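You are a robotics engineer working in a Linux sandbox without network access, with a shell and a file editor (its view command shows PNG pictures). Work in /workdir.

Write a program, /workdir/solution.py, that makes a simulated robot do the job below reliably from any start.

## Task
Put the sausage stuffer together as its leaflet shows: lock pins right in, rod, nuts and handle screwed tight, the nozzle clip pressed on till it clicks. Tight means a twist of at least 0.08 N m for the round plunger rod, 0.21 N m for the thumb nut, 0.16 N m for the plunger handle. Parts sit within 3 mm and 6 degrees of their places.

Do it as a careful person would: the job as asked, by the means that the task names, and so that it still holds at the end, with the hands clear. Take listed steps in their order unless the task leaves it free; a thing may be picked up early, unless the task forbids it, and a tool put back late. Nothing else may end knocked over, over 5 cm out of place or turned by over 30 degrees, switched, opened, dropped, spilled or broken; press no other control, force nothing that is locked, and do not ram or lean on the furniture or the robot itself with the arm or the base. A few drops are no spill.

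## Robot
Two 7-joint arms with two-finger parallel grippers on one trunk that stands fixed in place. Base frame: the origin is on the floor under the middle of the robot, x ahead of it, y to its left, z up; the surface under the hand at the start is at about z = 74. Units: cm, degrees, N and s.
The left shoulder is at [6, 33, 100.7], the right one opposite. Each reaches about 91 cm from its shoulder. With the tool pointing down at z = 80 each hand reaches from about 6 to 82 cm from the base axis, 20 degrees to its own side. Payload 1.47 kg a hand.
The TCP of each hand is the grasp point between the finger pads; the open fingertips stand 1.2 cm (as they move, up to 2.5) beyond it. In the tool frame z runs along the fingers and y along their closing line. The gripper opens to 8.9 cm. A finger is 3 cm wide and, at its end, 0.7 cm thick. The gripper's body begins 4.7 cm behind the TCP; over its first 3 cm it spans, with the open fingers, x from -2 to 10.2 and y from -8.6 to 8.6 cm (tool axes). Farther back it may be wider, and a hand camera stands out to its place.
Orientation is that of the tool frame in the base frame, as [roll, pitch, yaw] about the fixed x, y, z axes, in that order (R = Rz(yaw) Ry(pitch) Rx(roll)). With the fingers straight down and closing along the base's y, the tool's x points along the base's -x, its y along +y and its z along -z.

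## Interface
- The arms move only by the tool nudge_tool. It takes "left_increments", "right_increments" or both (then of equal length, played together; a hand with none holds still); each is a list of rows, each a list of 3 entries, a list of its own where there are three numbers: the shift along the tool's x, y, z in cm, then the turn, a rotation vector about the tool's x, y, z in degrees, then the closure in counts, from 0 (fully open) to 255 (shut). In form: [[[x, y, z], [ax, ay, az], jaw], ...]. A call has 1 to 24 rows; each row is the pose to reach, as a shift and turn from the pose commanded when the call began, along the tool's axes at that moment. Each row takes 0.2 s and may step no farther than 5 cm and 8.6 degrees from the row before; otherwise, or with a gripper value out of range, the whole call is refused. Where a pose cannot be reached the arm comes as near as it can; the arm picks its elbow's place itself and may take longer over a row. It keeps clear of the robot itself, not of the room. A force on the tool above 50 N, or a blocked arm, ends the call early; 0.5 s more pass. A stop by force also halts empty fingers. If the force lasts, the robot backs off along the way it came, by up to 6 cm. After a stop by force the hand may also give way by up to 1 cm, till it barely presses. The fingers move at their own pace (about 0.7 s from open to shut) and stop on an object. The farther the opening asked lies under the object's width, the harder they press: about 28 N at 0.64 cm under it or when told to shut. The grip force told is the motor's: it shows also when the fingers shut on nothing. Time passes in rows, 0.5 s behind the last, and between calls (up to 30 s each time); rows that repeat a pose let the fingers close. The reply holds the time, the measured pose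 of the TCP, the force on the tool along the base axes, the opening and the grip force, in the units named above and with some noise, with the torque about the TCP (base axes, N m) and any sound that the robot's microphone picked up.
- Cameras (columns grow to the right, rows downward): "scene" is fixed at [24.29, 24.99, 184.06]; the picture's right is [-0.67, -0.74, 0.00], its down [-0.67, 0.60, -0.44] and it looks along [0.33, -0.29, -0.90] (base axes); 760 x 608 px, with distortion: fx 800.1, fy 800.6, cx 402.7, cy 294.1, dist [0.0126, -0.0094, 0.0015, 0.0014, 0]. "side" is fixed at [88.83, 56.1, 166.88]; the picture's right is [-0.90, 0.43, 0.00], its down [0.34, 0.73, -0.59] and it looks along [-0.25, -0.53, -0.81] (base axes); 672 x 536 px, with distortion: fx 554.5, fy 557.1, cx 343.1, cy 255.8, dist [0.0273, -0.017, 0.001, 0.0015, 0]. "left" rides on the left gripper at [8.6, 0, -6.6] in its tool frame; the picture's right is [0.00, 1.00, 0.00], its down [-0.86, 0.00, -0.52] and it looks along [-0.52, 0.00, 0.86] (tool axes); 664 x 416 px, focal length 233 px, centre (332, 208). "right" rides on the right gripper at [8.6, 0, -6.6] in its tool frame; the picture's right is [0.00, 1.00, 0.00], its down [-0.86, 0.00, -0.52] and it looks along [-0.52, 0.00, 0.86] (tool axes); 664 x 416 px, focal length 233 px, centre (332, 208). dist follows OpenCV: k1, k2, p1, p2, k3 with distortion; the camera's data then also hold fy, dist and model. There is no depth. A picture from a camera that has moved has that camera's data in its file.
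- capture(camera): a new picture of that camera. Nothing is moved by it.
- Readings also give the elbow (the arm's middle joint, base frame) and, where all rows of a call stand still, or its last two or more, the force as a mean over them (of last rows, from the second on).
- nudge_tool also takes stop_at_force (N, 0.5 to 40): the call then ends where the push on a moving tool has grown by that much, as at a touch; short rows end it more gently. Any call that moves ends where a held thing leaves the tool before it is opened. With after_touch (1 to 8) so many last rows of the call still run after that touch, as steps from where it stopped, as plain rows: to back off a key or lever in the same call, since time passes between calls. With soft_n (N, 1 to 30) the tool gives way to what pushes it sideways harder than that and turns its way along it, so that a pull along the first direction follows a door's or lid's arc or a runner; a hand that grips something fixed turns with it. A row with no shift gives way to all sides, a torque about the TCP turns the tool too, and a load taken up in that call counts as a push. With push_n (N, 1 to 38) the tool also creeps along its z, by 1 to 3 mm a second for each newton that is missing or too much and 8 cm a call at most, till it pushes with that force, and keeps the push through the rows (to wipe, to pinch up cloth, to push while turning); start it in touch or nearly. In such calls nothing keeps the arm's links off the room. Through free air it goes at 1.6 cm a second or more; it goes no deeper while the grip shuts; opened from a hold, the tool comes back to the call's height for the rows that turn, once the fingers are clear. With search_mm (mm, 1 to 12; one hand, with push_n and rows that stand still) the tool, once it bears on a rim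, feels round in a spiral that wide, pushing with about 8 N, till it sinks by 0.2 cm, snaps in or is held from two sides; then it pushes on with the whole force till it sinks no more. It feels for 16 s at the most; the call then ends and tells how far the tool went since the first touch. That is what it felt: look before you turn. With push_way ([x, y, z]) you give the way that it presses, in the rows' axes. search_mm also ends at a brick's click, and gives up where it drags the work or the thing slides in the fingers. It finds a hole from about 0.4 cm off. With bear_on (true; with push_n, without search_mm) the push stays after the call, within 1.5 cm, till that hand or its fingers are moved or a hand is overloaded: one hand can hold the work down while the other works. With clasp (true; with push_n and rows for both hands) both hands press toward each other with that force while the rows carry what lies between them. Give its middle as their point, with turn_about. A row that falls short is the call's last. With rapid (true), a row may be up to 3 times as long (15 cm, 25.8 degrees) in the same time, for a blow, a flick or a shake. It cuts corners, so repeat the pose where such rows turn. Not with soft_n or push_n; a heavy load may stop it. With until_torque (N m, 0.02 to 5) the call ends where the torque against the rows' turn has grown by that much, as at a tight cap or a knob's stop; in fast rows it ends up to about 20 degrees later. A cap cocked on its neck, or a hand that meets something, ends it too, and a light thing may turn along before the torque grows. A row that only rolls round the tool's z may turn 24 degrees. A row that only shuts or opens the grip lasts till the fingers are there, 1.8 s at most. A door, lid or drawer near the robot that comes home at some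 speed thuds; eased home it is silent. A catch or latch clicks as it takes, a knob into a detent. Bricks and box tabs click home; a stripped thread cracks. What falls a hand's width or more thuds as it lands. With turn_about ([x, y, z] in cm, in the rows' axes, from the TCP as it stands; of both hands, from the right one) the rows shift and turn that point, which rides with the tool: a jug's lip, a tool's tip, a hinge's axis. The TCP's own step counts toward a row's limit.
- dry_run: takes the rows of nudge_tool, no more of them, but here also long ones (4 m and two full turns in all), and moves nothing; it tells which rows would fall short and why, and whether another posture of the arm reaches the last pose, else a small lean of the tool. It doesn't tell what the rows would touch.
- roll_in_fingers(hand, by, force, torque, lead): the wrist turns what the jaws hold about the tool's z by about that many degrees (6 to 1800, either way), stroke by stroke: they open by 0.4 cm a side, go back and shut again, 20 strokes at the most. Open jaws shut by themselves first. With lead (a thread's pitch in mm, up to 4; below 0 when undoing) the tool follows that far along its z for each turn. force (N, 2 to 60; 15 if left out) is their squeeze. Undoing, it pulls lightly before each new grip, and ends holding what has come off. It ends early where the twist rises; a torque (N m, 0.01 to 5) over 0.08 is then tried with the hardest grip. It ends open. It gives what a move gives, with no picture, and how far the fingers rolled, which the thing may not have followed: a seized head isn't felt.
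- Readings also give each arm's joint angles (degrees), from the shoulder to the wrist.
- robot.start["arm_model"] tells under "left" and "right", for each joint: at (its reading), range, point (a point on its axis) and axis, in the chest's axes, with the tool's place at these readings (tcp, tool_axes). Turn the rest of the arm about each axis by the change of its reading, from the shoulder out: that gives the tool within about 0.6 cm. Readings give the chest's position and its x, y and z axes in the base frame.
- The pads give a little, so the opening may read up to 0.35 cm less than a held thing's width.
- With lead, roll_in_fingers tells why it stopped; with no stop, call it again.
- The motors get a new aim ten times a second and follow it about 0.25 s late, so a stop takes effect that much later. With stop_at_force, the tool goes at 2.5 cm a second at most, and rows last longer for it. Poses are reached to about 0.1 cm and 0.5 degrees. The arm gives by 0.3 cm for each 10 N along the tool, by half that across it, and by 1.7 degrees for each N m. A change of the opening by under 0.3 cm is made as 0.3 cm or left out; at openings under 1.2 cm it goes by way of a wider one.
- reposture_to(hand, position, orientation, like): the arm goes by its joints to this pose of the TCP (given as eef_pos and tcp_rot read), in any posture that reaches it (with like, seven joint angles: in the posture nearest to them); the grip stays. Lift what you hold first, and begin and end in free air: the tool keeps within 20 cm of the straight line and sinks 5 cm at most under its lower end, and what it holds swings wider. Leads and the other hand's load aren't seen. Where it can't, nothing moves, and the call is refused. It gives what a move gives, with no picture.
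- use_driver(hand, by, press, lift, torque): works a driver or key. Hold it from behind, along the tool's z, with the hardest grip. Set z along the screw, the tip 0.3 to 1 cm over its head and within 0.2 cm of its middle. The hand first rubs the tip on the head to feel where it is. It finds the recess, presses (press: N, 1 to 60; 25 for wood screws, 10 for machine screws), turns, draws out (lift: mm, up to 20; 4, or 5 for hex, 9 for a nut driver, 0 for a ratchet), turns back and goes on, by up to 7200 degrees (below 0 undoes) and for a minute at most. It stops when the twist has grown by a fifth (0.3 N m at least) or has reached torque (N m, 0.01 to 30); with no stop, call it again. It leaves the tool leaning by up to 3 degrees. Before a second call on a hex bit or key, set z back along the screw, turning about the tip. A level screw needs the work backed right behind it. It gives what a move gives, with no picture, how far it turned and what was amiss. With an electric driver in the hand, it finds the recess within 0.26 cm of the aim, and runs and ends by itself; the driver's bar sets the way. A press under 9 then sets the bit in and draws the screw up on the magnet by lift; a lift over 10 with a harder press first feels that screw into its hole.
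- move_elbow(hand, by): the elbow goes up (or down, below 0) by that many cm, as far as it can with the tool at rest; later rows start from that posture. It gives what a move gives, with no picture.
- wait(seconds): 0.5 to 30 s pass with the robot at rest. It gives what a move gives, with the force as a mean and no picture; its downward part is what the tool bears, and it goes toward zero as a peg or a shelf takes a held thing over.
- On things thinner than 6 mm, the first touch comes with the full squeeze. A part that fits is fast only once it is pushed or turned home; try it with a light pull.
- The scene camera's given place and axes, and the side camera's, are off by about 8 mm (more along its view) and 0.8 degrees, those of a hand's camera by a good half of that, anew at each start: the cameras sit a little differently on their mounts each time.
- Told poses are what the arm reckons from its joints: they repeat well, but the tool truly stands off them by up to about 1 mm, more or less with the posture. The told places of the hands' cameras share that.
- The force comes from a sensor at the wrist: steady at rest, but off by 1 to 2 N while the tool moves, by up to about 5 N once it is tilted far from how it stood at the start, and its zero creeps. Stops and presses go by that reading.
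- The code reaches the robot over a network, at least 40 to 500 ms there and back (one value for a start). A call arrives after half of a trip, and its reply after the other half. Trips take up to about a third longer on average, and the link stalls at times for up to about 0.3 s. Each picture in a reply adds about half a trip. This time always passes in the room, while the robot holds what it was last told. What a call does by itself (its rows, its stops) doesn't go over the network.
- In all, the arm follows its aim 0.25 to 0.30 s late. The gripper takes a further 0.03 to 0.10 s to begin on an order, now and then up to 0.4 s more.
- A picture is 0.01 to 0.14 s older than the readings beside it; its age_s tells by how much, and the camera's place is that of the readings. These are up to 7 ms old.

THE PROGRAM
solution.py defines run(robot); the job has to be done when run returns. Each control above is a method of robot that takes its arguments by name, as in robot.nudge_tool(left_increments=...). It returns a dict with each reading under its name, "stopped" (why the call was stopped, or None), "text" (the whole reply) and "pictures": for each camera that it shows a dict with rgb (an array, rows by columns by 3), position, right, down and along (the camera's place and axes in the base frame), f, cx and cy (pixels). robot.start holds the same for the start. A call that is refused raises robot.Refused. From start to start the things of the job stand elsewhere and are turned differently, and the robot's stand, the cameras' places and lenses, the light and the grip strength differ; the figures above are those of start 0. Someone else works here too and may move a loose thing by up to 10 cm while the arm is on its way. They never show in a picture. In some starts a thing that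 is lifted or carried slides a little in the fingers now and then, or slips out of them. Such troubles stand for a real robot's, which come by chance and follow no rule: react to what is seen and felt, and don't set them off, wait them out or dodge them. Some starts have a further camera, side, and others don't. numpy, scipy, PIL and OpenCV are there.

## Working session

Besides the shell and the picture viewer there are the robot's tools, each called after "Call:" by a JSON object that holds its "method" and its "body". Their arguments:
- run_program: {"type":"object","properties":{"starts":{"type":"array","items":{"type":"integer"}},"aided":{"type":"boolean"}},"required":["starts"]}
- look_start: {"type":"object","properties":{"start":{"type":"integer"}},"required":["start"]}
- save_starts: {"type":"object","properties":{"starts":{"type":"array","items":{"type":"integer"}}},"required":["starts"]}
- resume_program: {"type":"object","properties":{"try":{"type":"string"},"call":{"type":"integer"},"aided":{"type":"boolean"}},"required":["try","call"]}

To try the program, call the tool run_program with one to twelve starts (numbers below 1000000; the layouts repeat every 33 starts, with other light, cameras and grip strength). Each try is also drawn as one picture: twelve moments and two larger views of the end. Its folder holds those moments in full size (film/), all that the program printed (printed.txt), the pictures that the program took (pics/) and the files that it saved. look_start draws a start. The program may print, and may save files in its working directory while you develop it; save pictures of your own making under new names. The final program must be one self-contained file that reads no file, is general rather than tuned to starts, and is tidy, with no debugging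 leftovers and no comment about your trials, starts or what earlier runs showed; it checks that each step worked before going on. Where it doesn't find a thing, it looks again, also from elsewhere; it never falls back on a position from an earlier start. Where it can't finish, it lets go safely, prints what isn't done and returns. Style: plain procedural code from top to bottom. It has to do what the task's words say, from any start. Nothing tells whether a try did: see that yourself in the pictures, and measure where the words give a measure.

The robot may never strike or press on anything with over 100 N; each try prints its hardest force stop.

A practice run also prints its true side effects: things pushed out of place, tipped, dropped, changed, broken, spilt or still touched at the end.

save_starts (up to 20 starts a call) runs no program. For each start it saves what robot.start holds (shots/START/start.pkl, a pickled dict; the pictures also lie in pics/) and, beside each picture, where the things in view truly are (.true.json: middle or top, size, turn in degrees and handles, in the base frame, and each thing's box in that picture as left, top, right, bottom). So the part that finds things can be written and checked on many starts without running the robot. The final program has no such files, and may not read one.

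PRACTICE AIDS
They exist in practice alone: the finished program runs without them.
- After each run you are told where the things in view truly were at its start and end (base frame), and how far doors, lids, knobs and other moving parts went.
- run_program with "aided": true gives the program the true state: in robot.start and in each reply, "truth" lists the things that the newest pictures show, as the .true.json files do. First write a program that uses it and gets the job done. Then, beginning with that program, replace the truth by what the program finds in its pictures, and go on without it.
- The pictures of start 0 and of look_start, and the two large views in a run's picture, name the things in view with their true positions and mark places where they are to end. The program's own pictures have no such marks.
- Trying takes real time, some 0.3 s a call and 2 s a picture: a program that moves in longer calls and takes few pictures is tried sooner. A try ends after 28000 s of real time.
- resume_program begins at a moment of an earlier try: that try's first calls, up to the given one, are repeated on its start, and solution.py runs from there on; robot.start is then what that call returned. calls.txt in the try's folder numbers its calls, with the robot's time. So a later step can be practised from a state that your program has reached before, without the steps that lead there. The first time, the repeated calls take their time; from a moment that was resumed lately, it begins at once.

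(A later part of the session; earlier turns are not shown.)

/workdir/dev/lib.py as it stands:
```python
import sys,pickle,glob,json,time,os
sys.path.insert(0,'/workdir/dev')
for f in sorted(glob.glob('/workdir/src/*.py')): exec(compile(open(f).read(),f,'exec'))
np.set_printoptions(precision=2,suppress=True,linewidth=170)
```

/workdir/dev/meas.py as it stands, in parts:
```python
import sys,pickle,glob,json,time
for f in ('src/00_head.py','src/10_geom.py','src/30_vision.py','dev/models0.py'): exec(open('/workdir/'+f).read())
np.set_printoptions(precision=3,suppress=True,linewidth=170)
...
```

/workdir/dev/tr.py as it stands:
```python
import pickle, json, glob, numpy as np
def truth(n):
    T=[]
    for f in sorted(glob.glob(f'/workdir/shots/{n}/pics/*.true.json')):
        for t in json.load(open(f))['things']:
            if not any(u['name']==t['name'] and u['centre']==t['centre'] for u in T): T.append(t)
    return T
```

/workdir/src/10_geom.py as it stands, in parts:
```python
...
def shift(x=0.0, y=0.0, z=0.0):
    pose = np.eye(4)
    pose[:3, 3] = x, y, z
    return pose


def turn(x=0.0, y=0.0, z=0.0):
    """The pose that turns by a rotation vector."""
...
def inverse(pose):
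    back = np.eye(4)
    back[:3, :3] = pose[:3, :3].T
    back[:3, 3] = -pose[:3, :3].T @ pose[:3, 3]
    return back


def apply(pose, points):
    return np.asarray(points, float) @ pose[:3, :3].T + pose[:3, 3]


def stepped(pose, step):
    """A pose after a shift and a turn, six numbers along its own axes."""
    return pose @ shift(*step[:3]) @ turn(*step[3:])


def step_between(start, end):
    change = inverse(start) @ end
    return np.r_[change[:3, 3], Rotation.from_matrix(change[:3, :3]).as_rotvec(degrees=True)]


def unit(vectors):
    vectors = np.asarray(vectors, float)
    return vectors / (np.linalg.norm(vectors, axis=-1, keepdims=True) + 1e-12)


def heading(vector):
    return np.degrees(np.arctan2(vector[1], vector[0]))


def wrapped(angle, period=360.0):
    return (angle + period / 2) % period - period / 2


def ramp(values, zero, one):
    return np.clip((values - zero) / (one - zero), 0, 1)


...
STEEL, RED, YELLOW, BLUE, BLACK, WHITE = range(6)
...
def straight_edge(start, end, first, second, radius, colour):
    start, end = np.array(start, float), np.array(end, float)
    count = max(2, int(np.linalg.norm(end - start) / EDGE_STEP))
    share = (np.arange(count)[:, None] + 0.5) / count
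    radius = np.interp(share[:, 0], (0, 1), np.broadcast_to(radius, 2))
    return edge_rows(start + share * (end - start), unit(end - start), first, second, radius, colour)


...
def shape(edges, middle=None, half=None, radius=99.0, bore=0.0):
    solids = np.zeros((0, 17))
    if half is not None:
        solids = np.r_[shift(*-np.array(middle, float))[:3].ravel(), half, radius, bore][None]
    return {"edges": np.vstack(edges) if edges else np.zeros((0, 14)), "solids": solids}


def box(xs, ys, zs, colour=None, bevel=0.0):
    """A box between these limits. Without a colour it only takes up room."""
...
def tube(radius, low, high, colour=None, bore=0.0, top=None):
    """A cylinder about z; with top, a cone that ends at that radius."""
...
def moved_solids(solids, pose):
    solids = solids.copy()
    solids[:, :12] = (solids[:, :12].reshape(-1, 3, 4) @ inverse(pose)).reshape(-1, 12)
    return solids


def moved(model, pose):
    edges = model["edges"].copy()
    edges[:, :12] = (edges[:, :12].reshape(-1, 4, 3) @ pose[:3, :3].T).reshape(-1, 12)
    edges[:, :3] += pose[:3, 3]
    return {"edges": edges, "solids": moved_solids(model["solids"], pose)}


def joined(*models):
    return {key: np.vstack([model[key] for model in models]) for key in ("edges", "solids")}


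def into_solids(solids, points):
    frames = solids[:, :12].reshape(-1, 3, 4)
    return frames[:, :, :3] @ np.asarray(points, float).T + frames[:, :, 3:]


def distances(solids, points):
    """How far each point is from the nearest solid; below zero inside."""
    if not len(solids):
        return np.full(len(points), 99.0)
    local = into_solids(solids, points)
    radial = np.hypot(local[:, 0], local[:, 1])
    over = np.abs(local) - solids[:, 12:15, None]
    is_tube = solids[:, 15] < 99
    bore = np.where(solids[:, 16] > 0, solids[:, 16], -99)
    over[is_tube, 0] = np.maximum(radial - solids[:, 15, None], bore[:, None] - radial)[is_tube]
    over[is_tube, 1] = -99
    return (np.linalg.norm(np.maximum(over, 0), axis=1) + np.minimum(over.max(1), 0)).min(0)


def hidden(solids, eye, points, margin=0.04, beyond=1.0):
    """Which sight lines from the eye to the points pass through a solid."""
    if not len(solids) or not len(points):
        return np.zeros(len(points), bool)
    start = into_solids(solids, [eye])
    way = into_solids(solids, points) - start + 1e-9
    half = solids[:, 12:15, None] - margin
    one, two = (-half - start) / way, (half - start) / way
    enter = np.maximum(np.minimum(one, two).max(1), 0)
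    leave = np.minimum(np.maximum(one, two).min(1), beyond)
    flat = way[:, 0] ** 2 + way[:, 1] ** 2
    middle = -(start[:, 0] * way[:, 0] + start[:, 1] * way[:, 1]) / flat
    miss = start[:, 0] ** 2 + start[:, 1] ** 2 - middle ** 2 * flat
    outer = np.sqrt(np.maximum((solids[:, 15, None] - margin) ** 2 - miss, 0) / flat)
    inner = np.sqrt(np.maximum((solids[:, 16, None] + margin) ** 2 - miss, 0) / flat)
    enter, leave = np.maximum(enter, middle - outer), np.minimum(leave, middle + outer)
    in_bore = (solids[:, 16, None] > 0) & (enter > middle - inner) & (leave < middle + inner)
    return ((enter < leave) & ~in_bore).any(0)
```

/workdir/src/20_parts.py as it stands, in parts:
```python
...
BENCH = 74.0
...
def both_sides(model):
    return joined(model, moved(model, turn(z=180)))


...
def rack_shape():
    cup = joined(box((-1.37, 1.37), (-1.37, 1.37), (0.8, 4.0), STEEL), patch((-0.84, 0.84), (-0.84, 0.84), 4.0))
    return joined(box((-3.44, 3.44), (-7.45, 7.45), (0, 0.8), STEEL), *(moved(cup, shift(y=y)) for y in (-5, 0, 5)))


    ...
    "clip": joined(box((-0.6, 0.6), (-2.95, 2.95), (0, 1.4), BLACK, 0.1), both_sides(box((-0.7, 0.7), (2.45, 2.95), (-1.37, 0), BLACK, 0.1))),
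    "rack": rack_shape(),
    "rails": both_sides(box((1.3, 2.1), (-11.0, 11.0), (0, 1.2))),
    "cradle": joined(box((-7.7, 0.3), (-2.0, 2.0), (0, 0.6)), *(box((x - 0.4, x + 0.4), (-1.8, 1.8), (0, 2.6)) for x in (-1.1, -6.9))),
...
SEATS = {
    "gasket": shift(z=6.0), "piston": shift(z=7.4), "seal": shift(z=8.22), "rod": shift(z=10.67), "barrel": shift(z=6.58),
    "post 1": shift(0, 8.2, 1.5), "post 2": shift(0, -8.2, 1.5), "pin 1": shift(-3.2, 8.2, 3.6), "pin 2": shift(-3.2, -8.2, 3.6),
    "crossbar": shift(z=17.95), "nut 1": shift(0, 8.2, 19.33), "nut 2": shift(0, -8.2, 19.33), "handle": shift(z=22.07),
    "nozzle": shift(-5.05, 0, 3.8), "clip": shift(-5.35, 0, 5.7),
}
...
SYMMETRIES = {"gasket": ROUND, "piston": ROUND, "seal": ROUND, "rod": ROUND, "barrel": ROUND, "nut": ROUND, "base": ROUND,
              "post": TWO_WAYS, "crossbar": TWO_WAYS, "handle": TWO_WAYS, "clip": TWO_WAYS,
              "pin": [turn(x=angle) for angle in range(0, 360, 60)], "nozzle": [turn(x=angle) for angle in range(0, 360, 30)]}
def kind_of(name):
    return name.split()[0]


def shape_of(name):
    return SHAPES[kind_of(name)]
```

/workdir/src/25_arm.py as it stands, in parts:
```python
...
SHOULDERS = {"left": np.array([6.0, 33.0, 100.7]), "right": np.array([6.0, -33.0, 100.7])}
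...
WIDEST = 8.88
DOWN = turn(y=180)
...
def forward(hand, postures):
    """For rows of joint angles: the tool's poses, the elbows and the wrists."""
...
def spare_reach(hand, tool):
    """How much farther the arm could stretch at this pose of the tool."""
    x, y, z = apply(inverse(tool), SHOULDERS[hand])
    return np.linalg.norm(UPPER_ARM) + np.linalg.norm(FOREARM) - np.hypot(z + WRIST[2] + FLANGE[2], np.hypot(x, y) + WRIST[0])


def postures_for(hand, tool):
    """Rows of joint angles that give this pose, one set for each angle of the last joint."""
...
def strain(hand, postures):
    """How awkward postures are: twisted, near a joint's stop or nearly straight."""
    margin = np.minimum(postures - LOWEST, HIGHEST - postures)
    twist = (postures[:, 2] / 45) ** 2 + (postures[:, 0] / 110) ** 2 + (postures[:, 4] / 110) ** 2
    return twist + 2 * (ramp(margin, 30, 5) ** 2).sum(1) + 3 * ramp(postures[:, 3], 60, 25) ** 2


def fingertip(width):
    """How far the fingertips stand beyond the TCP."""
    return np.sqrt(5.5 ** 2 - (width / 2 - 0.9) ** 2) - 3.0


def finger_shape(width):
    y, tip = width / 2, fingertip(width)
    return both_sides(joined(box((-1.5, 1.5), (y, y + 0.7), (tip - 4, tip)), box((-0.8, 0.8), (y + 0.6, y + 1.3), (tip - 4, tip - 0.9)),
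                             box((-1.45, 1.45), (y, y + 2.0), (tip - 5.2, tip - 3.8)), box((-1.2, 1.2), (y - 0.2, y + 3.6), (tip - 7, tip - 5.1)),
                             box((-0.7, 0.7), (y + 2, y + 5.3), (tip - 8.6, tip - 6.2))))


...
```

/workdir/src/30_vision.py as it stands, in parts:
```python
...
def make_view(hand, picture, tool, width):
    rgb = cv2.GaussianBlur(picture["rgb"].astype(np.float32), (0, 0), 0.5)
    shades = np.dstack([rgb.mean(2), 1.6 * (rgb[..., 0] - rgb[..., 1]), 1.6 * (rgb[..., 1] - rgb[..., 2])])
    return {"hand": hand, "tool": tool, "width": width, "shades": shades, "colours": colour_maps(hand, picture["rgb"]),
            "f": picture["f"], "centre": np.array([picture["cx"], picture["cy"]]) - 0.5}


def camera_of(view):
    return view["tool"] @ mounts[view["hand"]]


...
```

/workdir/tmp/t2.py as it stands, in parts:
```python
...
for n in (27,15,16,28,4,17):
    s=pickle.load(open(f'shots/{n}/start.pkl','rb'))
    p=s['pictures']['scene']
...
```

View /workdir/tmp/a.png

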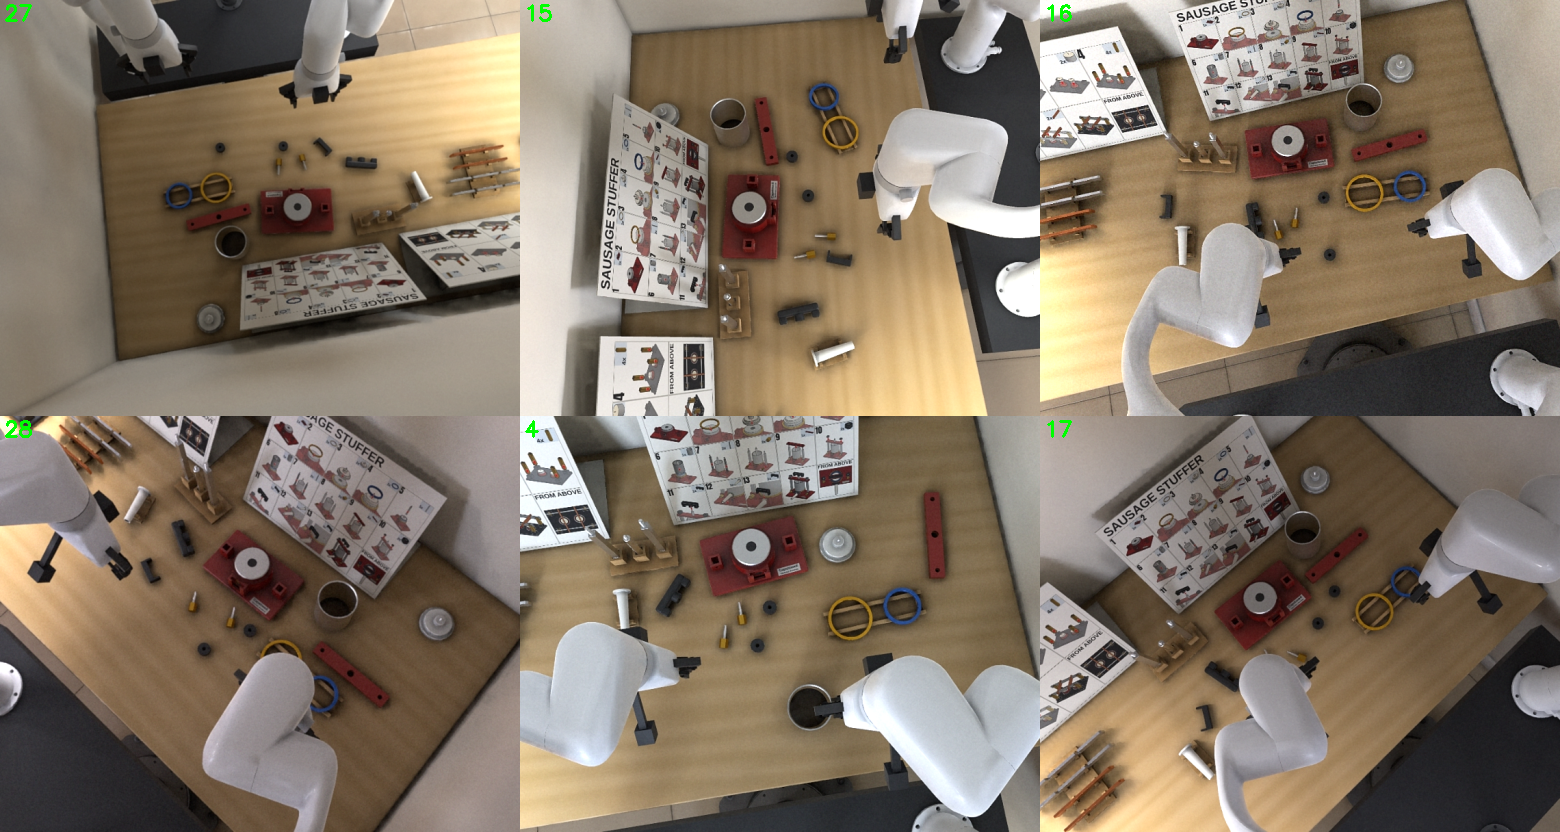

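```bash
cd /workdir; python3 - <<'EOF'
s=open('src/10_geom.py').read()
old=s[s.index('def distances('):s.index('def hidden(')]
new='''def distances(solids, points):
    """How far each solid is from each point; below zero where the point is inside."""
    local = into_solids(solids, points)
    radial = np.hypot(local[:, 0], local[:, 1])
    x, y, z = (np.abs(local) - solids[:, 12:15, None]).transpose(1, 0, 2)
    is_tube, bore = solids[:, 15, None] < 99, np.where(solids[:, 16, None] > 0, solids[:, 16, None], -99)
    x, y = np.where(is_tube, np.maximum(radial - solids[:, 15, None], bore - radial), x), np.where(is_tube, -99, y)
    return np.sqrt(np.maximum(x, 0) ** 2 + np.maximum(y, 0) ** 2 + np.maximum(z, 0) ** 2) + np.minimum(np.maximum(np.maximum(x, y), z), 0)


def gap(solids, balls):
    """The least room, up to 4 cm, between the solids and balls given as rows of centre and radius."""
    middle = balls[:, :3].mean(0)
    size = (np.linalg.norm(balls[:, :3] - middle, axis=1) + balls[:, 3]).max()
    near = solids[distances(solids, [middle])[:, 0] < size + 4]
    return (distances(near, balls[:, :3]) - balls[:, 3]).min(initial=4.0)


'''
s=s.replace(old,new)
s=s.replace('def heading(','''def aimed(place, z, x):
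    """The pose at a place whose z axis is given and whose x axis is as near to x as can be."""
    pose = shift(*place)
    y = unit(np.cross(z, x))
    pose[:3, :3] = np.c_[np.cross(y, unit(z)), y, unit(z)]
    return pose


def heading(''')
open('src/10_geom.py','w').write(s)
s=open('src/25_arm.py').read()
s=s[:s.index('def finger_shape')]+'''def pad_shape(width):
    y, tip = width / 2, fingertip(width)
    return both_sides(joined(box((-1.5, 1.5), (y, y + 0.7), (tip - 4, tip)), box((-0.8, 0.8), (y + 0.6, y + 1.3), (tip - 4, tip - 0.9))))


def linkage_shape(width):
    y, tip = width / 2, fingertip(width)
    return both_sides(joined(box((-1.45, 1.45), (y + 0.2, y + 1.9), (tip - 5.2, tip - 3.8)), box((-1.2, 1.2), (y, y + 3.4), (tip - 7, tip - 5.2)),
                             box((-0.7, 0.7), (y + 2, y + 5.2), (tip - 8.6, tip - 6.3))))


HOUSING = joined(box((-2.4, 2.9), (-5.1, 5.1), (-8.2, -4.85)), box((-3.7, 3.5), (-5.1, 5.1), (-15, -8.2)),
                 box((-5.6, -3.2), (-1.7, 1.7), (-11.8, -8.2)))
CAMERA = joined(box((7.1, 10.6), (-1.2, 1.2), (-9.9, -6.7)), box((3.5, 7.5), (-0.5, 0.5), (-12.6, -9.2)))


def skin(model, step, margin=0.0):
    """Balls all over a shape's surface, as rows of centre and radius."""
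    points = []
    for solid in model["solids"]:
        xs, ys, zs = (np.linspace(-half, half, int(2 * half / step) + 2) for half in solid[12:15])
        if solid[15] < 99:
            angles = np.linspace(0, 2 * np.pi, int(6 * solid[15] / step) + 4, endpoint=False)
            grid = np.array([(solid[15] * np.cos(angle), solid[15] * np.sin(angle), z) for angle in angles for z in zs])
        else:
            grid = np.array(list(itertools.product(xs, ys, zs)))
            grid = grid[(abs(grid) > solid[12:15] - 1e-6).any(1)]
        points.append(apply(inverse(solid[:12].reshape(3, 4)), grid))
    points = np.vstack(points)
    return np.c_[points, np.full(len(points), margin)]


HOUSING_SKIN = np.vstack([skin(HOUSING, 2.1, 0.6), skin(CAMERA, 1.8, 0.5), [(0, 0, z, 5.5) for z in (-18, -22, -26)]])


@functools.lru_cache(maxsize=None)
def finger_skin(width):
    return np.vstack([skin(pad_shape(width), 0.9), skin(linkage_shape(width), 1.5, 0.3)])


@functools.lru_cache(maxsize=None)
def part_skin(kind):
    return skin(SHAPES[kind], 1.0)


def placed(balls, pose):
    return np.c_[apply(pose, balls[:, :3]), balls[:, 3]]


def forearm_balls(elbow, wrist):
    share = np.linspace(0, 1, 9)[:, None]
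    return np.c_[elbow + share * (wrist - elbow), np.interp(share, (0, 0.4, 0.8, 1), (8.5, 7, 6, 6.5))]
'''
open('src/25_arm.py','w').write(s)
EOF
cat > src/40_motion.py <<'EOF'


# ---------------------------------------------------------------- what is known, and moving about

link = {}        # the robot, and the hand that was used last
arms = {}        # for each hand its latest readings and the pose that it was told to hold
places = {}      # the pose of each thing that lies or stands somewhere
held = {}        # for each hand with a part in it, the part's name and its pose in the tool's frame
fitted = []      # the parts that are on the base

ROOM = joined(box((20, 140), (-120, 120), (40, BENCH)), box((-40, 140), (-90, -54), (40, 200)), box((-30, 14), (-14, 14), (40, 150)))


class Trouble(Exception):
    """A step did not go as planned."""


def take_readings(reply):
    for hand in HANDS:
        pose = shift(*reply[hand + "_eef_pos"])
        pose[:3, :3] = Rotation.from_euler("xyz", reply[hand + "_tcp_rot"], degrees=True).as_matrix()
        arms.setdefault(hand, {"aim": pose, "jaw": 0}).update(
            pose=pose, joints=np.array(reply[hand + "_joint angles"]), width=reply[hand + "_grip_width"],
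            squeeze=reply[hand + "_grip_force"], force=np.array(reply[hand + "_wrist_force"]), torque=np.array(reply[hand + "_torque"]))


def order(control, **arguments):
    reply = getattr(link["robot"], control)(**arguments)
    take_readings(reply)
    return reply


def nudge(hand, steps, **options):
    """Play rows of six numbers each, counted from the pose that the hand was told to hold."""
    arm = arms[hand]
    rows = [[[float(value) for value in step[:3]], [float(value) for value in step[3:]], arm["jaw"]] for step in steps]
    reply = order("nudge_tool", **{hand + "_increments": rows}, **options)
    arm["aim"] = stepped(arm["aim"], steps[-1])
    miss = abs(step_between(arm["aim"], arm["pose"]))
    if reply["stopped"] or "push_n" in options or "soft_n" in options or any("out of reach" in key for key in reply) or miss[3:].max() > 4:
        arm["aim"] = arm["pose"]
    return reply


def glide(hand, goal, pace=2.0, **options):
    """Move the tool in a straight line, by at most pace cm a row. Returns whether it got there."""
    step = step_between(arms[hand]["aim"], goal)
    count = int(max(np.linalg.norm(step[:3]) / pace, np.linalg.norm(step[3:]) / 6)) + 1
    for left in range(count, 0, -24):
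        step = step_between(arms[hand]["aim"], goal)
        if nudge(hand, [step * row / left for row in range(1, min(left, 24) + 1)], **options)["stopped"]:
            return False
    return np.linalg.norm(arms[hand]["pose"][:3, 3] - goal[:3, 3]) < 0.8


def set_jaws(hand, width):
    arms[hand]["jaw"] = int(np.clip(round(255 * (1 - width / WIDEST)), 0, 255))
    return nudge(hand, [np.zeros(6)])


def hand_solids(hand, tool):
    """The hand and what it holds."""
    width = arms[hand]["width"]
    load = [moved(shape_of(held[hand][0]), held[hand][1])] if hand in held else []
    return moved_solids(joined(pad_shape(width), linkage_shape(width), HOUSING, *load)["solids"], tool)


def arm_solids(hand):
    (tool,), (elbow,), (wrist,) = forward(hand, arms[hand]["joints"])
    forearm = moved(tube(7, -6, np.linalg.norm(wrist - elbow) + 6), aimed(elbow, wrist - elbow, (0, 1, 0)))
    return np.vstack([hand_solids(hand, tool), joined(forearm, moved(joined(CAMERA, tube(5.5, -30, -15)), tool))["solids"]])


def solids_of(names):
    return np.vstack([np.zeros((0, 17))] + [moved_solids(shape_of(name)["solids"], places[name]) for name in names])


def obstacles(*without):
    return np.vstack([ROOM["solids"], solids_of(name for name in places if name not in without)])


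def hand_gap(solids, tool, width):
    return min(gap(solids, placed(finger_skin(round(width, 1)), tool)), gap(solids, placed(HOUSING_SKIN, tool)))


def arm_gap(hand, posture, solids):
    """The room round the whole arm, with its load, in this posture."""
    (tool,), (elbow,), (wrist,) = forward(hand, posture)
    load = [gap(solids, placed(part_skin(kind_of(held[hand][0])), tool @ held[hand][1]))] if hand in held else []
    return min(hand_gap(solids, tool, arms[hand]["width"]), gap(solids, forearm_balls(elbow, wrist)), *load)


def best_posture(hand, tool, solids=None, like=None):
    """The least awkward posture for a pose, and its cost. With like, one that is near that posture."""
    postures = postures_for(hand, tool)
    costs = strain(hand, postures)
    if like is not None:
        costs = 0.1 * costs + (((postures - like) / 30) ** 2).sum(1)
    best = None, np.inf
    for index in np.argsort(costs)[:60:3]:
        if costs[index] >= best[1]:
            break
        _, (elbow,), (wrist,) = forward(hand, postures[index])
        room = 4.0 if solids is None else gap(solids, forearm_balls(elbow, wrist))
        if room > 0 and costs[index] + (4 - room) / 2 < best[1]:
            best = postures[index], costs[index] + (4 - room) / 2
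    return best


def raised(hand, posture, height):
    """A like posture with the tool higher up, drawn in as far as the arm's reach demands."""
    tool = shift(z=height) @ forward(hand, posture)[0][0]
    while spare_reach(hand, tool) < 2 and tool[0, 3] > 25:
        tool = shift(*unit((SHOULDERS[hand] - tool[:3, 3]) * (1, 1, 0))) @ tool
    higher = best_posture(hand, tool, like=posture)[0]
    return posture if higher is None else higher


def route_risk(hand, route, solids):
    """By how much the arm lacks the room that it should have on its way through these postures."""
    way = np.vstack([np.linspace(one, two, int(abs(two - one).max() / 2.5) + 2) for one, two in zip(route, route[1:])])
    tools = forward(hand, way)[0]
    ends = [(0.8 * arm_gap(hand, way[end], solids), tools[end, :3, 3]) for end in (0, -1)]
    risk, skip = 0.0, 0
    for posture, tool in zip(way, tools):
        skip -= 1
        if skip < 0:
            need = min(2.5, *(min(room, 1.0) + 0.12 * np.linalg.norm(tool[:3, 3] - place) for room, place in ends))
            room = arm_gap(hand, posture, solids)
            risk, skip = max(risk, need - room), int(room >= 4)
        if risk > 3:
            break
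    return risk


def routes(hand, start, end):
    yield [start, end]
    for height in (7, 14):
        yield [start, raised(hand, (start + end) / 2, height), end]
    for height in (6, 12, 20, 28):
        one, two = raised(hand, start, height), raised(hand, end, height)
        yield from ([start, one, end], [start, two, end], [start, one, two, end], [start, one, raised(hand, (one + two) / 2, 8), two, end])


def repose(hand, tool, posture):
    reply = order("reposture_to", hand=hand, position=[float(value) for value in tool[:3, 3]], like=[float(value) for value in posture],
                  orientation=[float(value) for value in Rotation.from_matrix(tool[:3, :3]).as_euler("xyz", degrees=True)])
    arms[hand]["aim"] = arms[hand]["pose"] if reply["stopped"] else tool
    if reply["stopped"]:
        raise Trouble(f"the {hand} arm was stopped on its way: {reply['stopped']}")


def travel(hand, tool, posture=None):
    """Bring the tool to a pose in free air, round whatever is in the way."""
    solids = np.vstack([obstacles(), arm_solids(OTHER[hand])])
    end = best_posture(hand, tool, solids, posture)[0]
    if end is None:
        raise Trouble(f"the {hand} arm cannot reach where it should go")
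    best = np.inf, None
    for route in routes(hand, arms[hand]["joints"], end):
        best = min(best, (route_risk(hand, route, solids), route), key=lambda pair: pair[0])
        if best[0] <= 0:
            break
    if best[0] > 1.5:
        raise Trouble(f"the {hand} arm has no clear way")
    for via in best[1][1:-1]:
        repose(hand, forward(hand, via)[0][0], via)
    repose(hand, tool, end)


def rest_pose(hand):
    return shift(34, SHOULDERS[hand][1] * 0.95, 104) @ turn(z=180) @ DOWN


def make_way_for(hand):
    """Send the other arm back to its own side."""
    other = OTHER[hand]
    if np.linalg.norm(arms[other]["pose"][:3, 3] - rest_pose(other)[:3, 3]) > 2:
        travel(other, rest_pose(other))
EOF
cat > src/50_sight.py <<'EOF'


# ---------------------------------------------------------------- looking

ON_BENCH = (0.5, 0.5, 0.02, 0, 0, 5)
IN_FINGERS = (0.3, 0.05, 0.15, 0.7, 3, 1.5)


def look(hand):
    picture = link["robot"].capture(camera=hand)["pictures"][hand]
    return view_from(hand, picture)


def view_from(hand, picture):
    tool = arms[hand]["pose"].copy()
    tool[:3, :3] = Rotation.from_matrix(np.c_[picture["right"], picture["down"], picture["along"]]).as_matrix() @ MOUNT[:3, :3].T
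    view = make_view(hand, picture, tool, arms[hand]["width"])
    view["robot"] = np.vstack([hand_solids(hand, tool), arm_solids(OTHER[hand])])
    return view


def fit_pose(model, pose, views, others, spread, frame, reaches=(6, 4, 3, 2, 2)):
    """Improve a pose by a step along the axes of the frame. Returns it, the share of edges met, and their count."""
    def changed(numbers):
        return stepped(frame, numbers) @ inverse(frame) @ pose

    blinds = [np.vstack([others, view["robot"]]) for view in views]
    numbers, share, count = fit(lambda numbers: [(view, camera_of(view), model, changed(numbers), blind) for view, blind in zip(views, blinds)],
                                np.array(spread) + 1e-5, reaches)
    return changed(numbers), share, count


def middle_of(name):
    edges = shape_of(name)["edges"][:, :3]
    return (edges.min(0) + edges.max(0)) / 2


def refit(name, views, spread=ON_BENCH, reaches=(6, 4, 3, 2, 2)):
    """Where the pictures show a thing that is near its known place."""
    return fit_pose(shape_of(name), places[name], views, solids_of(other for other in places if other != name), spread,
                    shift(*apply(places[name], middle_of(name))), reaches)


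def refit_held(view, spread=IN_FINGERS, reaches=(7, 5, 3, 2, 2)):
    """How the picture shows the part lying in the fingers."""
    hand, tool = view["hand"], view["tool"]
    name, grip = held[hand]
    fingers = moved_solids(joined(pad_shape(view["width"]), linkage_shape(view["width"]))["solids"], tool)
    pose, share, count = fit_pose(shape_of(name), tool @ grip, [dict(view, robot=fingers)], solids_of(places), spread,
                                  tool @ shift(z=fingertip(view["width"]) - 0.8), reaches)
    return inverse(tool) @ pose, share, count


def finger_edges(width):
    """The edges of the finger pads that the hand's own camera sees."""
    y, tip = width / 2 + 0.015, fingertip(width) - 0.2
    edges = []
    for side in SIDES:
        edges += [straight_edge((-1.43, side * y, tip - 3.4), (-1.43, side * y, tip - 0.4), (0, -side, 0), (-1, 0, 0), 0, BLACK),
                  straight_edge((-1.1, side * y, tip), (1.1, side * y, tip), (0, -side, 0), (0, 0, 1), 0, BLACK),
                  straight_edge((1.47, side * (y + 0.05), tip + 0.05), (1.47, side * (y + 0.45), tip + 0.05), (1, 0, 0), (0, 0, 1), 0, BLACK)]
    return shape(edges)


def calibrate(views):
    """Find how the cameras sit on the hands, from pictures of the base and of the fingers."""
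    start, others = dict(mounts), solids_of(name for name in places if name != "base")
    pads = [finger_edges(view["width"]) for view in views]
    blinds = [np.vstack([others, view["robot"]]) for view in views]

    def scenes(numbers):
        mount = {hand: stepped(start[hand], numbers[6 * k:6 * k + 6]) for k, hand in enumerate(HANDS, 1)}
        base = stepped(places["base"], numbers[:6])
        return [scene for view, edges, blind in zip(views, pads, blinds) for camera in [view["tool"] @ mount[view["hand"]]]
                for scene in ((view, camera, SHAPES["base"], base, blind), (view, camera, edges, view["tool"], others[:0]))]

    numbers, share, _ = fit(scenes, (1, 1, 0.05, 0.1, 0.1, 3) + (0.3, 0.3, 0.3, 0.5, 0.5, 0.5) * 2, (12, 9, 6, 4, 3, 2, 2))
    places["base"] = stepped(places["base"], numbers[:6])
    mounts.update({hand: stepped(start[hand], numbers[6 * k:6 * k + 6]) for k, hand in enumerate(HANDS, 1)})
    return share


def viewpoint(point, distance, bearing, slant, roll=0):
    """The tool's pose from which its camera looks at a point, along a bearing and so far off the vertical."""
    return shift(*point) @ turn(z=bearing) @ turn(y=180 - slant) @ turn(z=roll + 90) @ shift(z=-distance) @ inverse(MOUNT)
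EOF
python3 - <<'EOF'
exec(open('/workdir/dev/lib.py').read())
print(viewpoint((60,0,74),25,0,31), viewpoint((60,0,74),25,0,-31,180),sep='\n')
print(len(finger_skin(3.0)),len(HOUSING_SKIN))
EOF
```

```text
[[-1.    0.   -0.   55.73]
 [ 0.    1.    0.    0.  ]
 [ 0.    0.   -1.   88.81]
 [ 0.    0.    0.    1.  ]]
[[ 1.    0.    0.   64.27]
 [ 0.   -1.    0.   -0.  ]
 [ 0.   -0.   -1.   88.81]
 [ 0.    0.    0.    1.  ]]
332 257
```

```bash
cd /workdir; cat > src/60_grasp.py <<'EOF'


# ---------------------------------------------------------------- choosing a grip
# A hold is a point of a part, the axis along which the fingers close on it, its width there,
# the room to leave on each side, how far below the point the pads may go, and a cost.

X, Y, Z = np.eye(3)
HOLDS = {
    "base": [((0, 0, 6.8), Y, 8.0, 0.44, 0.6, 0)],
    "gasket": [((0, 4.26, 0.29), Y, 0.92, 0.7, 0.35, 0)],
    "seal": [((0, 3.49, 0.39), Y, 1.03, 0.55, 0.4, 0)],
    "piston": [((0, 0, 2.55), Y, 2.4, 1.0, 0.6, 0)],
    "rod": [((0, 0, 10.6), Y, 1.4, 0.8, 0.9, 0), ((0, 0, 8.0), Y, 1.4, 0.8, 2, 1), ((0, 0, 5.5), Y, 1.4, 0.8, 2, 1)],
    "barrel": [((0, 0, z), Y, 8.7, 0.09, 2.2, cost) for z, cost in ((7, 0), (5.5, 0.5), (8.5, 0.5))],
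    "post": [((0, 0, z), axis, 1.4, 0.7, 2, cost) for z, cost in ((9, 0), (11.5, 0.5), (14, 1)) for axis in (X, Y)],
    "pin": [((0.9, 0, 0), Y, 1.85, 0.8, 0.8, 0)],
    "crossbar": [((0, y, 0.7), X, 3.2, 0.9, 0.55, abs(y) / 2) for y in (0, 3)] + [((0, 4, 0.7), Z, 1.4, 0.9, 1.4, 1)],
    "nut": [((0, 0, 1.15), Y, 2.94, 0.9, 0.65, 0)],
    "handle": [((0, 0, 2.1), X, 2.1, 0.9, 1.0, 0), ((0, 0, 1.57), Z, 3.14, 0.9, 0.9, 0), ((0, 3.8, 1.57), Z, 3.14, 0.9, 0.9, 0.5)],
    "nozzle": [((-3.9, 0, 0), Y, 2.15, 0.8, 0.9, 0)],
    "clip": [((0, 0, 0.3), Y, 5.9, 0.7, 0.9, 0)],
}
# How far each part goes in, along its way, from where it can first touch.
TRAVELS = {"gasket": 1.4, "piston": 0.2, "seal": 1.0, "rod": 1.35, "barrel": 16.8, "post": 3.3, "pin": 3.0, "crossbar": 5.4,
           "nut": 1.25, "handle": 1.3, "nozzle": 3.7, "clip": 1.4}
STANDOFF = 5.0


def way_of(name):
    return X if kind_of(name) == "pin" else -Z


def grips_of(name, pose):
    """All ways to take a part that lies so."""
    grips, seen = [], set()
    for (point, axis, width, slack, sink, cost), twin in itertools.product(HOLDS[kind_of(name)], SYMMETRIES[kind_of(name)]):
        point, axis = apply(pose @ twin, point), (pose @ twin)[:3, :3] @ axis
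        if abs(axis[2]) > 0.3:
            continue
        sink = min(sink, point[2] - BENCH - 0.17)
        for tilt, flip in itertools.product(range(-75, 76, 15), (0, 180)):
            sine, cosine = abs(np.sin(np.radians(tilt))), np.cos(np.radians(tilt))
            inset = min(1.5, max(sink / 2, sink - 1.3 * cosine) / max(sine, 1e-3))
            depth = min(1.5, (sink - inset * sine) / cosine)
            upright = aimed(point, axis * axis[2] - Z, np.cross(Z, axis))
            tool = upright @ turn(y=-tilt) @ shift(np.sign(tilt) * (inset - 1.5), 0, depth - fingertip(width)) @ turn(z=flip)
            key = tuple(np.round(tool[:3].ravel() + 0.013, 1))
            if key not in seen:
                seen.add(key)
                grips.append({"tool": tool, "grip": inverse(tool) @ pose, "width": width, "opening": min(width + 2 * slack, WIDEST),
                              "cost": cost + (tilt / 50) ** 2 + 0.3 * (1.5 - inset) / sink, "twin": twin})
    return grips


def crowding(others, poses, width):
    """The cost of coming close to other things at these poses of the hand; infinite where it would touch."""
    room = 4.0
    for tool in poses:
        room = min(room, hand_gap(others, tool, width))
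        if room < 0.08:
            return np.inf
    return 3 * ramp(room, 1.0, 0.08) ** 2


def reach_cost(hand, poses):
    spare = min(spare_reach(hand, tool) for tool in poses)
    return np.inf if spare < 0.25 else 2 * ramp(spare, 3, 0.25) ** 2


def lift_of(name):
    """Far enough up to be clear of the rack or of whatever the part lies beside."""
    return 4.5 if kind_of(name) in ("post", "rod") else 2.0


def taking(hand, name, grip, without=()):
    """The cost of taking a part with this grip, and the posture for it."""
    tool = grip["tool"]
    approach = [tool @ shift(z=-back) for back in (0, 2.5, STANDOFF)]
    lifted = shift(z=lift_of(name)) @ tool
    cost = reach_cost(hand, [tool, lifted, approach[-1]])
    others, own = solids_of(other for other in places if other not in (name, *without)), np.vstack([ROOM["solids"], solids_of([name])])
    if cost == np.inf or min(hand_gap(own, pose, grip["opening"]) for pose in approach[:2]) < 0.03:
        return np.inf, None
    cost += max(crowding(others, approach, grip["opening"]), crowding(others, [tool, lifted], grip["width"]))
    if cost == np.inf:
        return np.inf, None
    posture, awkward = best_posture(hand, tool, np.vstack([ROOM["solids"], others]))
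    return cost + awkward, posture


def leaving(hand, name, grip, goals, back):
    """The cheapest of these goals for a part so gripped, which comes to it from the offset back: cost, goal and posture."""
    others = solids_of(other for other in places if other != name)
    options = []
    for goal in goals:
        tool = goal @ inverse(grip["grip"])
        cost = reach_cost(hand, [tool, shift(*back) @ tool]) if tool[2, 2] < 0.1 else np.inf
        if cost < np.inf:
            options.append((cost + strain(hand, postures_for(hand, tool)).min(initial=np.inf), cost, goal, tool))
    best = np.inf, None, None
    for bound, cost, goal, tool in sorted(options, key=lambda option: option[0]):
        if bound >= best[0]:
            break
        if hand_gap(ROOM["solids"], tool, grip["width"]) < 0.03:
            continue
        cost += crowding(others, [shift(*share * back) @ tool for share in (0, 0.3, 0.6, 1)], grip["width"]) / 2
        if cost < np.inf:
            cost += crowding(others, [tool @ shift(z=-away) for away in (0, 2.5, STANDOFF)], grip["width"] + 0.8) / 2
        if cost < best[0]:
            posture, awkward = best_posture(hand, tool, np.vstack([ROOM["solids"], others]))
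            best = min(best, (cost + awkward, goal, posture), key=lambda option: option[0])
    return best


def choose_grip(name, afterwards, hands=HANDS, without=()):
    """The best hand and grip for a part, given afterwards(hand, grip), the cost of what is to be done with it."""
    options = []
    for hand, grip in itertools.product(hands, grips_of(name, places[name])):
        cost = grip["cost"] + reach_cost(hand, [grip["tool"], shift(z=lift_of(name)) @ grip["tool"]])
        if cost < np.inf:
            options.append((cost, hand, grip))
    best, later, least = {"total": np.inf}, {}, {}
    for bound, hand, grip in sorted(options, key=lambda option: option[0]):
        key = hand, tuple(np.round((grip["grip"] @ grip["twin"])[:3].ravel() + 0.013, 1))
        if bound + later.get(key, 0) >= best["total"]:
            continue
        cost, posture = taking(hand, name, grip, without)
        if cost + grip["cost"] < best["total"] and key not in later:
            later[key] = afterwards(hand, grip)
        if cost + grip["cost"] + later.get(key, 0) < best["total"]:
            best = dict(grip, hand=hand, posture=posture, total=cost + grip["cost"] + later[key])
    return best if best["total"] < np.inf else None


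def seat_of(name):
    return places["base"] @ SEATS[name]


def seating(hand, name, grip):
    """The best way to bring a part, so gripped, to its seat."""
    kind, seat = kind_of(name), seat_of(name)
    way = seat[:3, :3] @ way_of(name)
    short = TRAVELS[kind] + 0.2 if kind in ("gasket", "seal") else 0
    goals = [shift(*-short * way) @ seat @ twin for twin in SYMMETRIES[kind]]
    return leaving(hand, name, grip, goals, -(TRAVELS[kind] + 1.2 - short) * way)
EOF
cat > dev/truthpose.py <<'EOF'
NAMES={'stuffer base':'base','yellow gasket':'gasket','white piston':'piston','blue seal':'seal','steel barrel':'barrel','square post':'post','lock pin':'pin','red crossbar':'crossbar','white nozzle':'nozzle','thumb nut':'nut','round plunger rod':'rod','plunger handle':'handle','nozzle clip':'clip'}
def truth_poses(T,flip=False):
    P={}; cnt={}
    for t in sorted(T,key=lambda t:-t['centre'][1]):
        if t['name'] not in NAMES: continue
        k=NAMES[t['name']]; n=k
        if k in('post','pin','nut'): cnt[k]=cnt.get(k,0)+1; n=f'{k} {cnt[k]}'
        R=turn(z=t['yaw']+90)
        if k in('handle','clip') and t['tilt']>45: R=R@turn(y=-90 if flip else 90)
        if k=='crossbar' or k=='post': R=turn(z=wrapped(t['yaw']+90,180))
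        mid=np.array([0,0,3.7]) if k=='base' else middle_of(k)
        P[n]=shift(*t['centre'])@R@shift(*-mid)
        if k in('base','piston','barrel','nut','crossbar') and t['foot_top_z'][0]<74.1: P[n][2,3]=BENCH
    return P
def truth_fixtures(P):
    g,s=P['gasket'][:3,3],P['seal'][:3,3]; m=(g*1.06+s*0.94)/2
    F={'rails':shift(m[0],m[1],BENCH)@turn(z=heading(g-s)-90)}
    if 'rod' in P: F['rack']=shift(*P['rod'][:2,3],BENCH)@turn(z=heading(P['post 1'][:3,0]))
    if 'nozzle' in P: F['cradle']=shift(z=-2.8)@P['nozzle']
    b=P['base'][:3,3]
    F['leaflet']=shift(b[0]+10.5,b[1],BENCH)
    return F
EOF
python3 - <<'EOF'
s=open('/workdir/src/20_parts.py').read()
s=s.replace('''    "rack": rack_shape(),''','''    "rack": rack_shape(),
    "leaflet": joined(moved(box((0, 0.4), (-21, 21), (0, 30), WHITE), turn(y=25)), box((6, 20), (-21, 21), (0, 13))),''')
open('/workdir/src/20_parts.py','w').write(s)
EOF
cat > tmp/t3.py <<'EOF'
exec(open('/workdir/dev/lib.py').read())
exec(open('/workdir/dev/truthpose.py').read())
from tr import truth
# measure the leaflet from the scene and side cameras
tiles=[]
for n in (0,4,15,16,27,28):
    s=pickle.load(open(f'shots/{n}/start.pkl','rb'))
    P=truth_poses(truth(n)); F=truth_fixtures(P)
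    p=s['pictures']['scene']; im=cv2.convertScaleAbs(p['rgb'][:,:,::-1],alpha=1.5)
    R=np.c_[p['right'],p['down'],p['along']]
    for k,pose in {**P,**F}.items():
        pts=apply(pose,skin(shape_of(k),1.0)[:,:3] if k in('rails','cradle') else shape_of(k)['edges'][::2,:3]); c=(pts-p['position'])@R
        for q in c[:,:2]/c[:,2:]*p['f']+(p['cx'],p['cy']): 
            if 0<=q[0]<im.shape[1] and 0<=q[1]<im.shape[0]: im[int(q[1]),int(q[0])]=(0,255,0) if k!='leaflet' else (0,0,255)
        if k=='leaflet':
            for q in c[:,:2]/c[:,2:]*p['f']+(p['cx'],p['cy']): cv2.circle(im,(int(q[0]),int(q[1])),1,(0,0,255),-1)
    im=cv2.resize(im,(520,416),interpolation=cv2.INTER_AREA)
    cv2.putText(im,str(n),(4,20),0,0.7,(0,255,0),2); tiles.append(im)
cv2.imwrite('tmp/a.png',np.vstack([np.hstack(tiles[:3]),np.hstack(tiles[3:])]))
EOF
python3 tmp/t3.py
```

```text
(no output)
```

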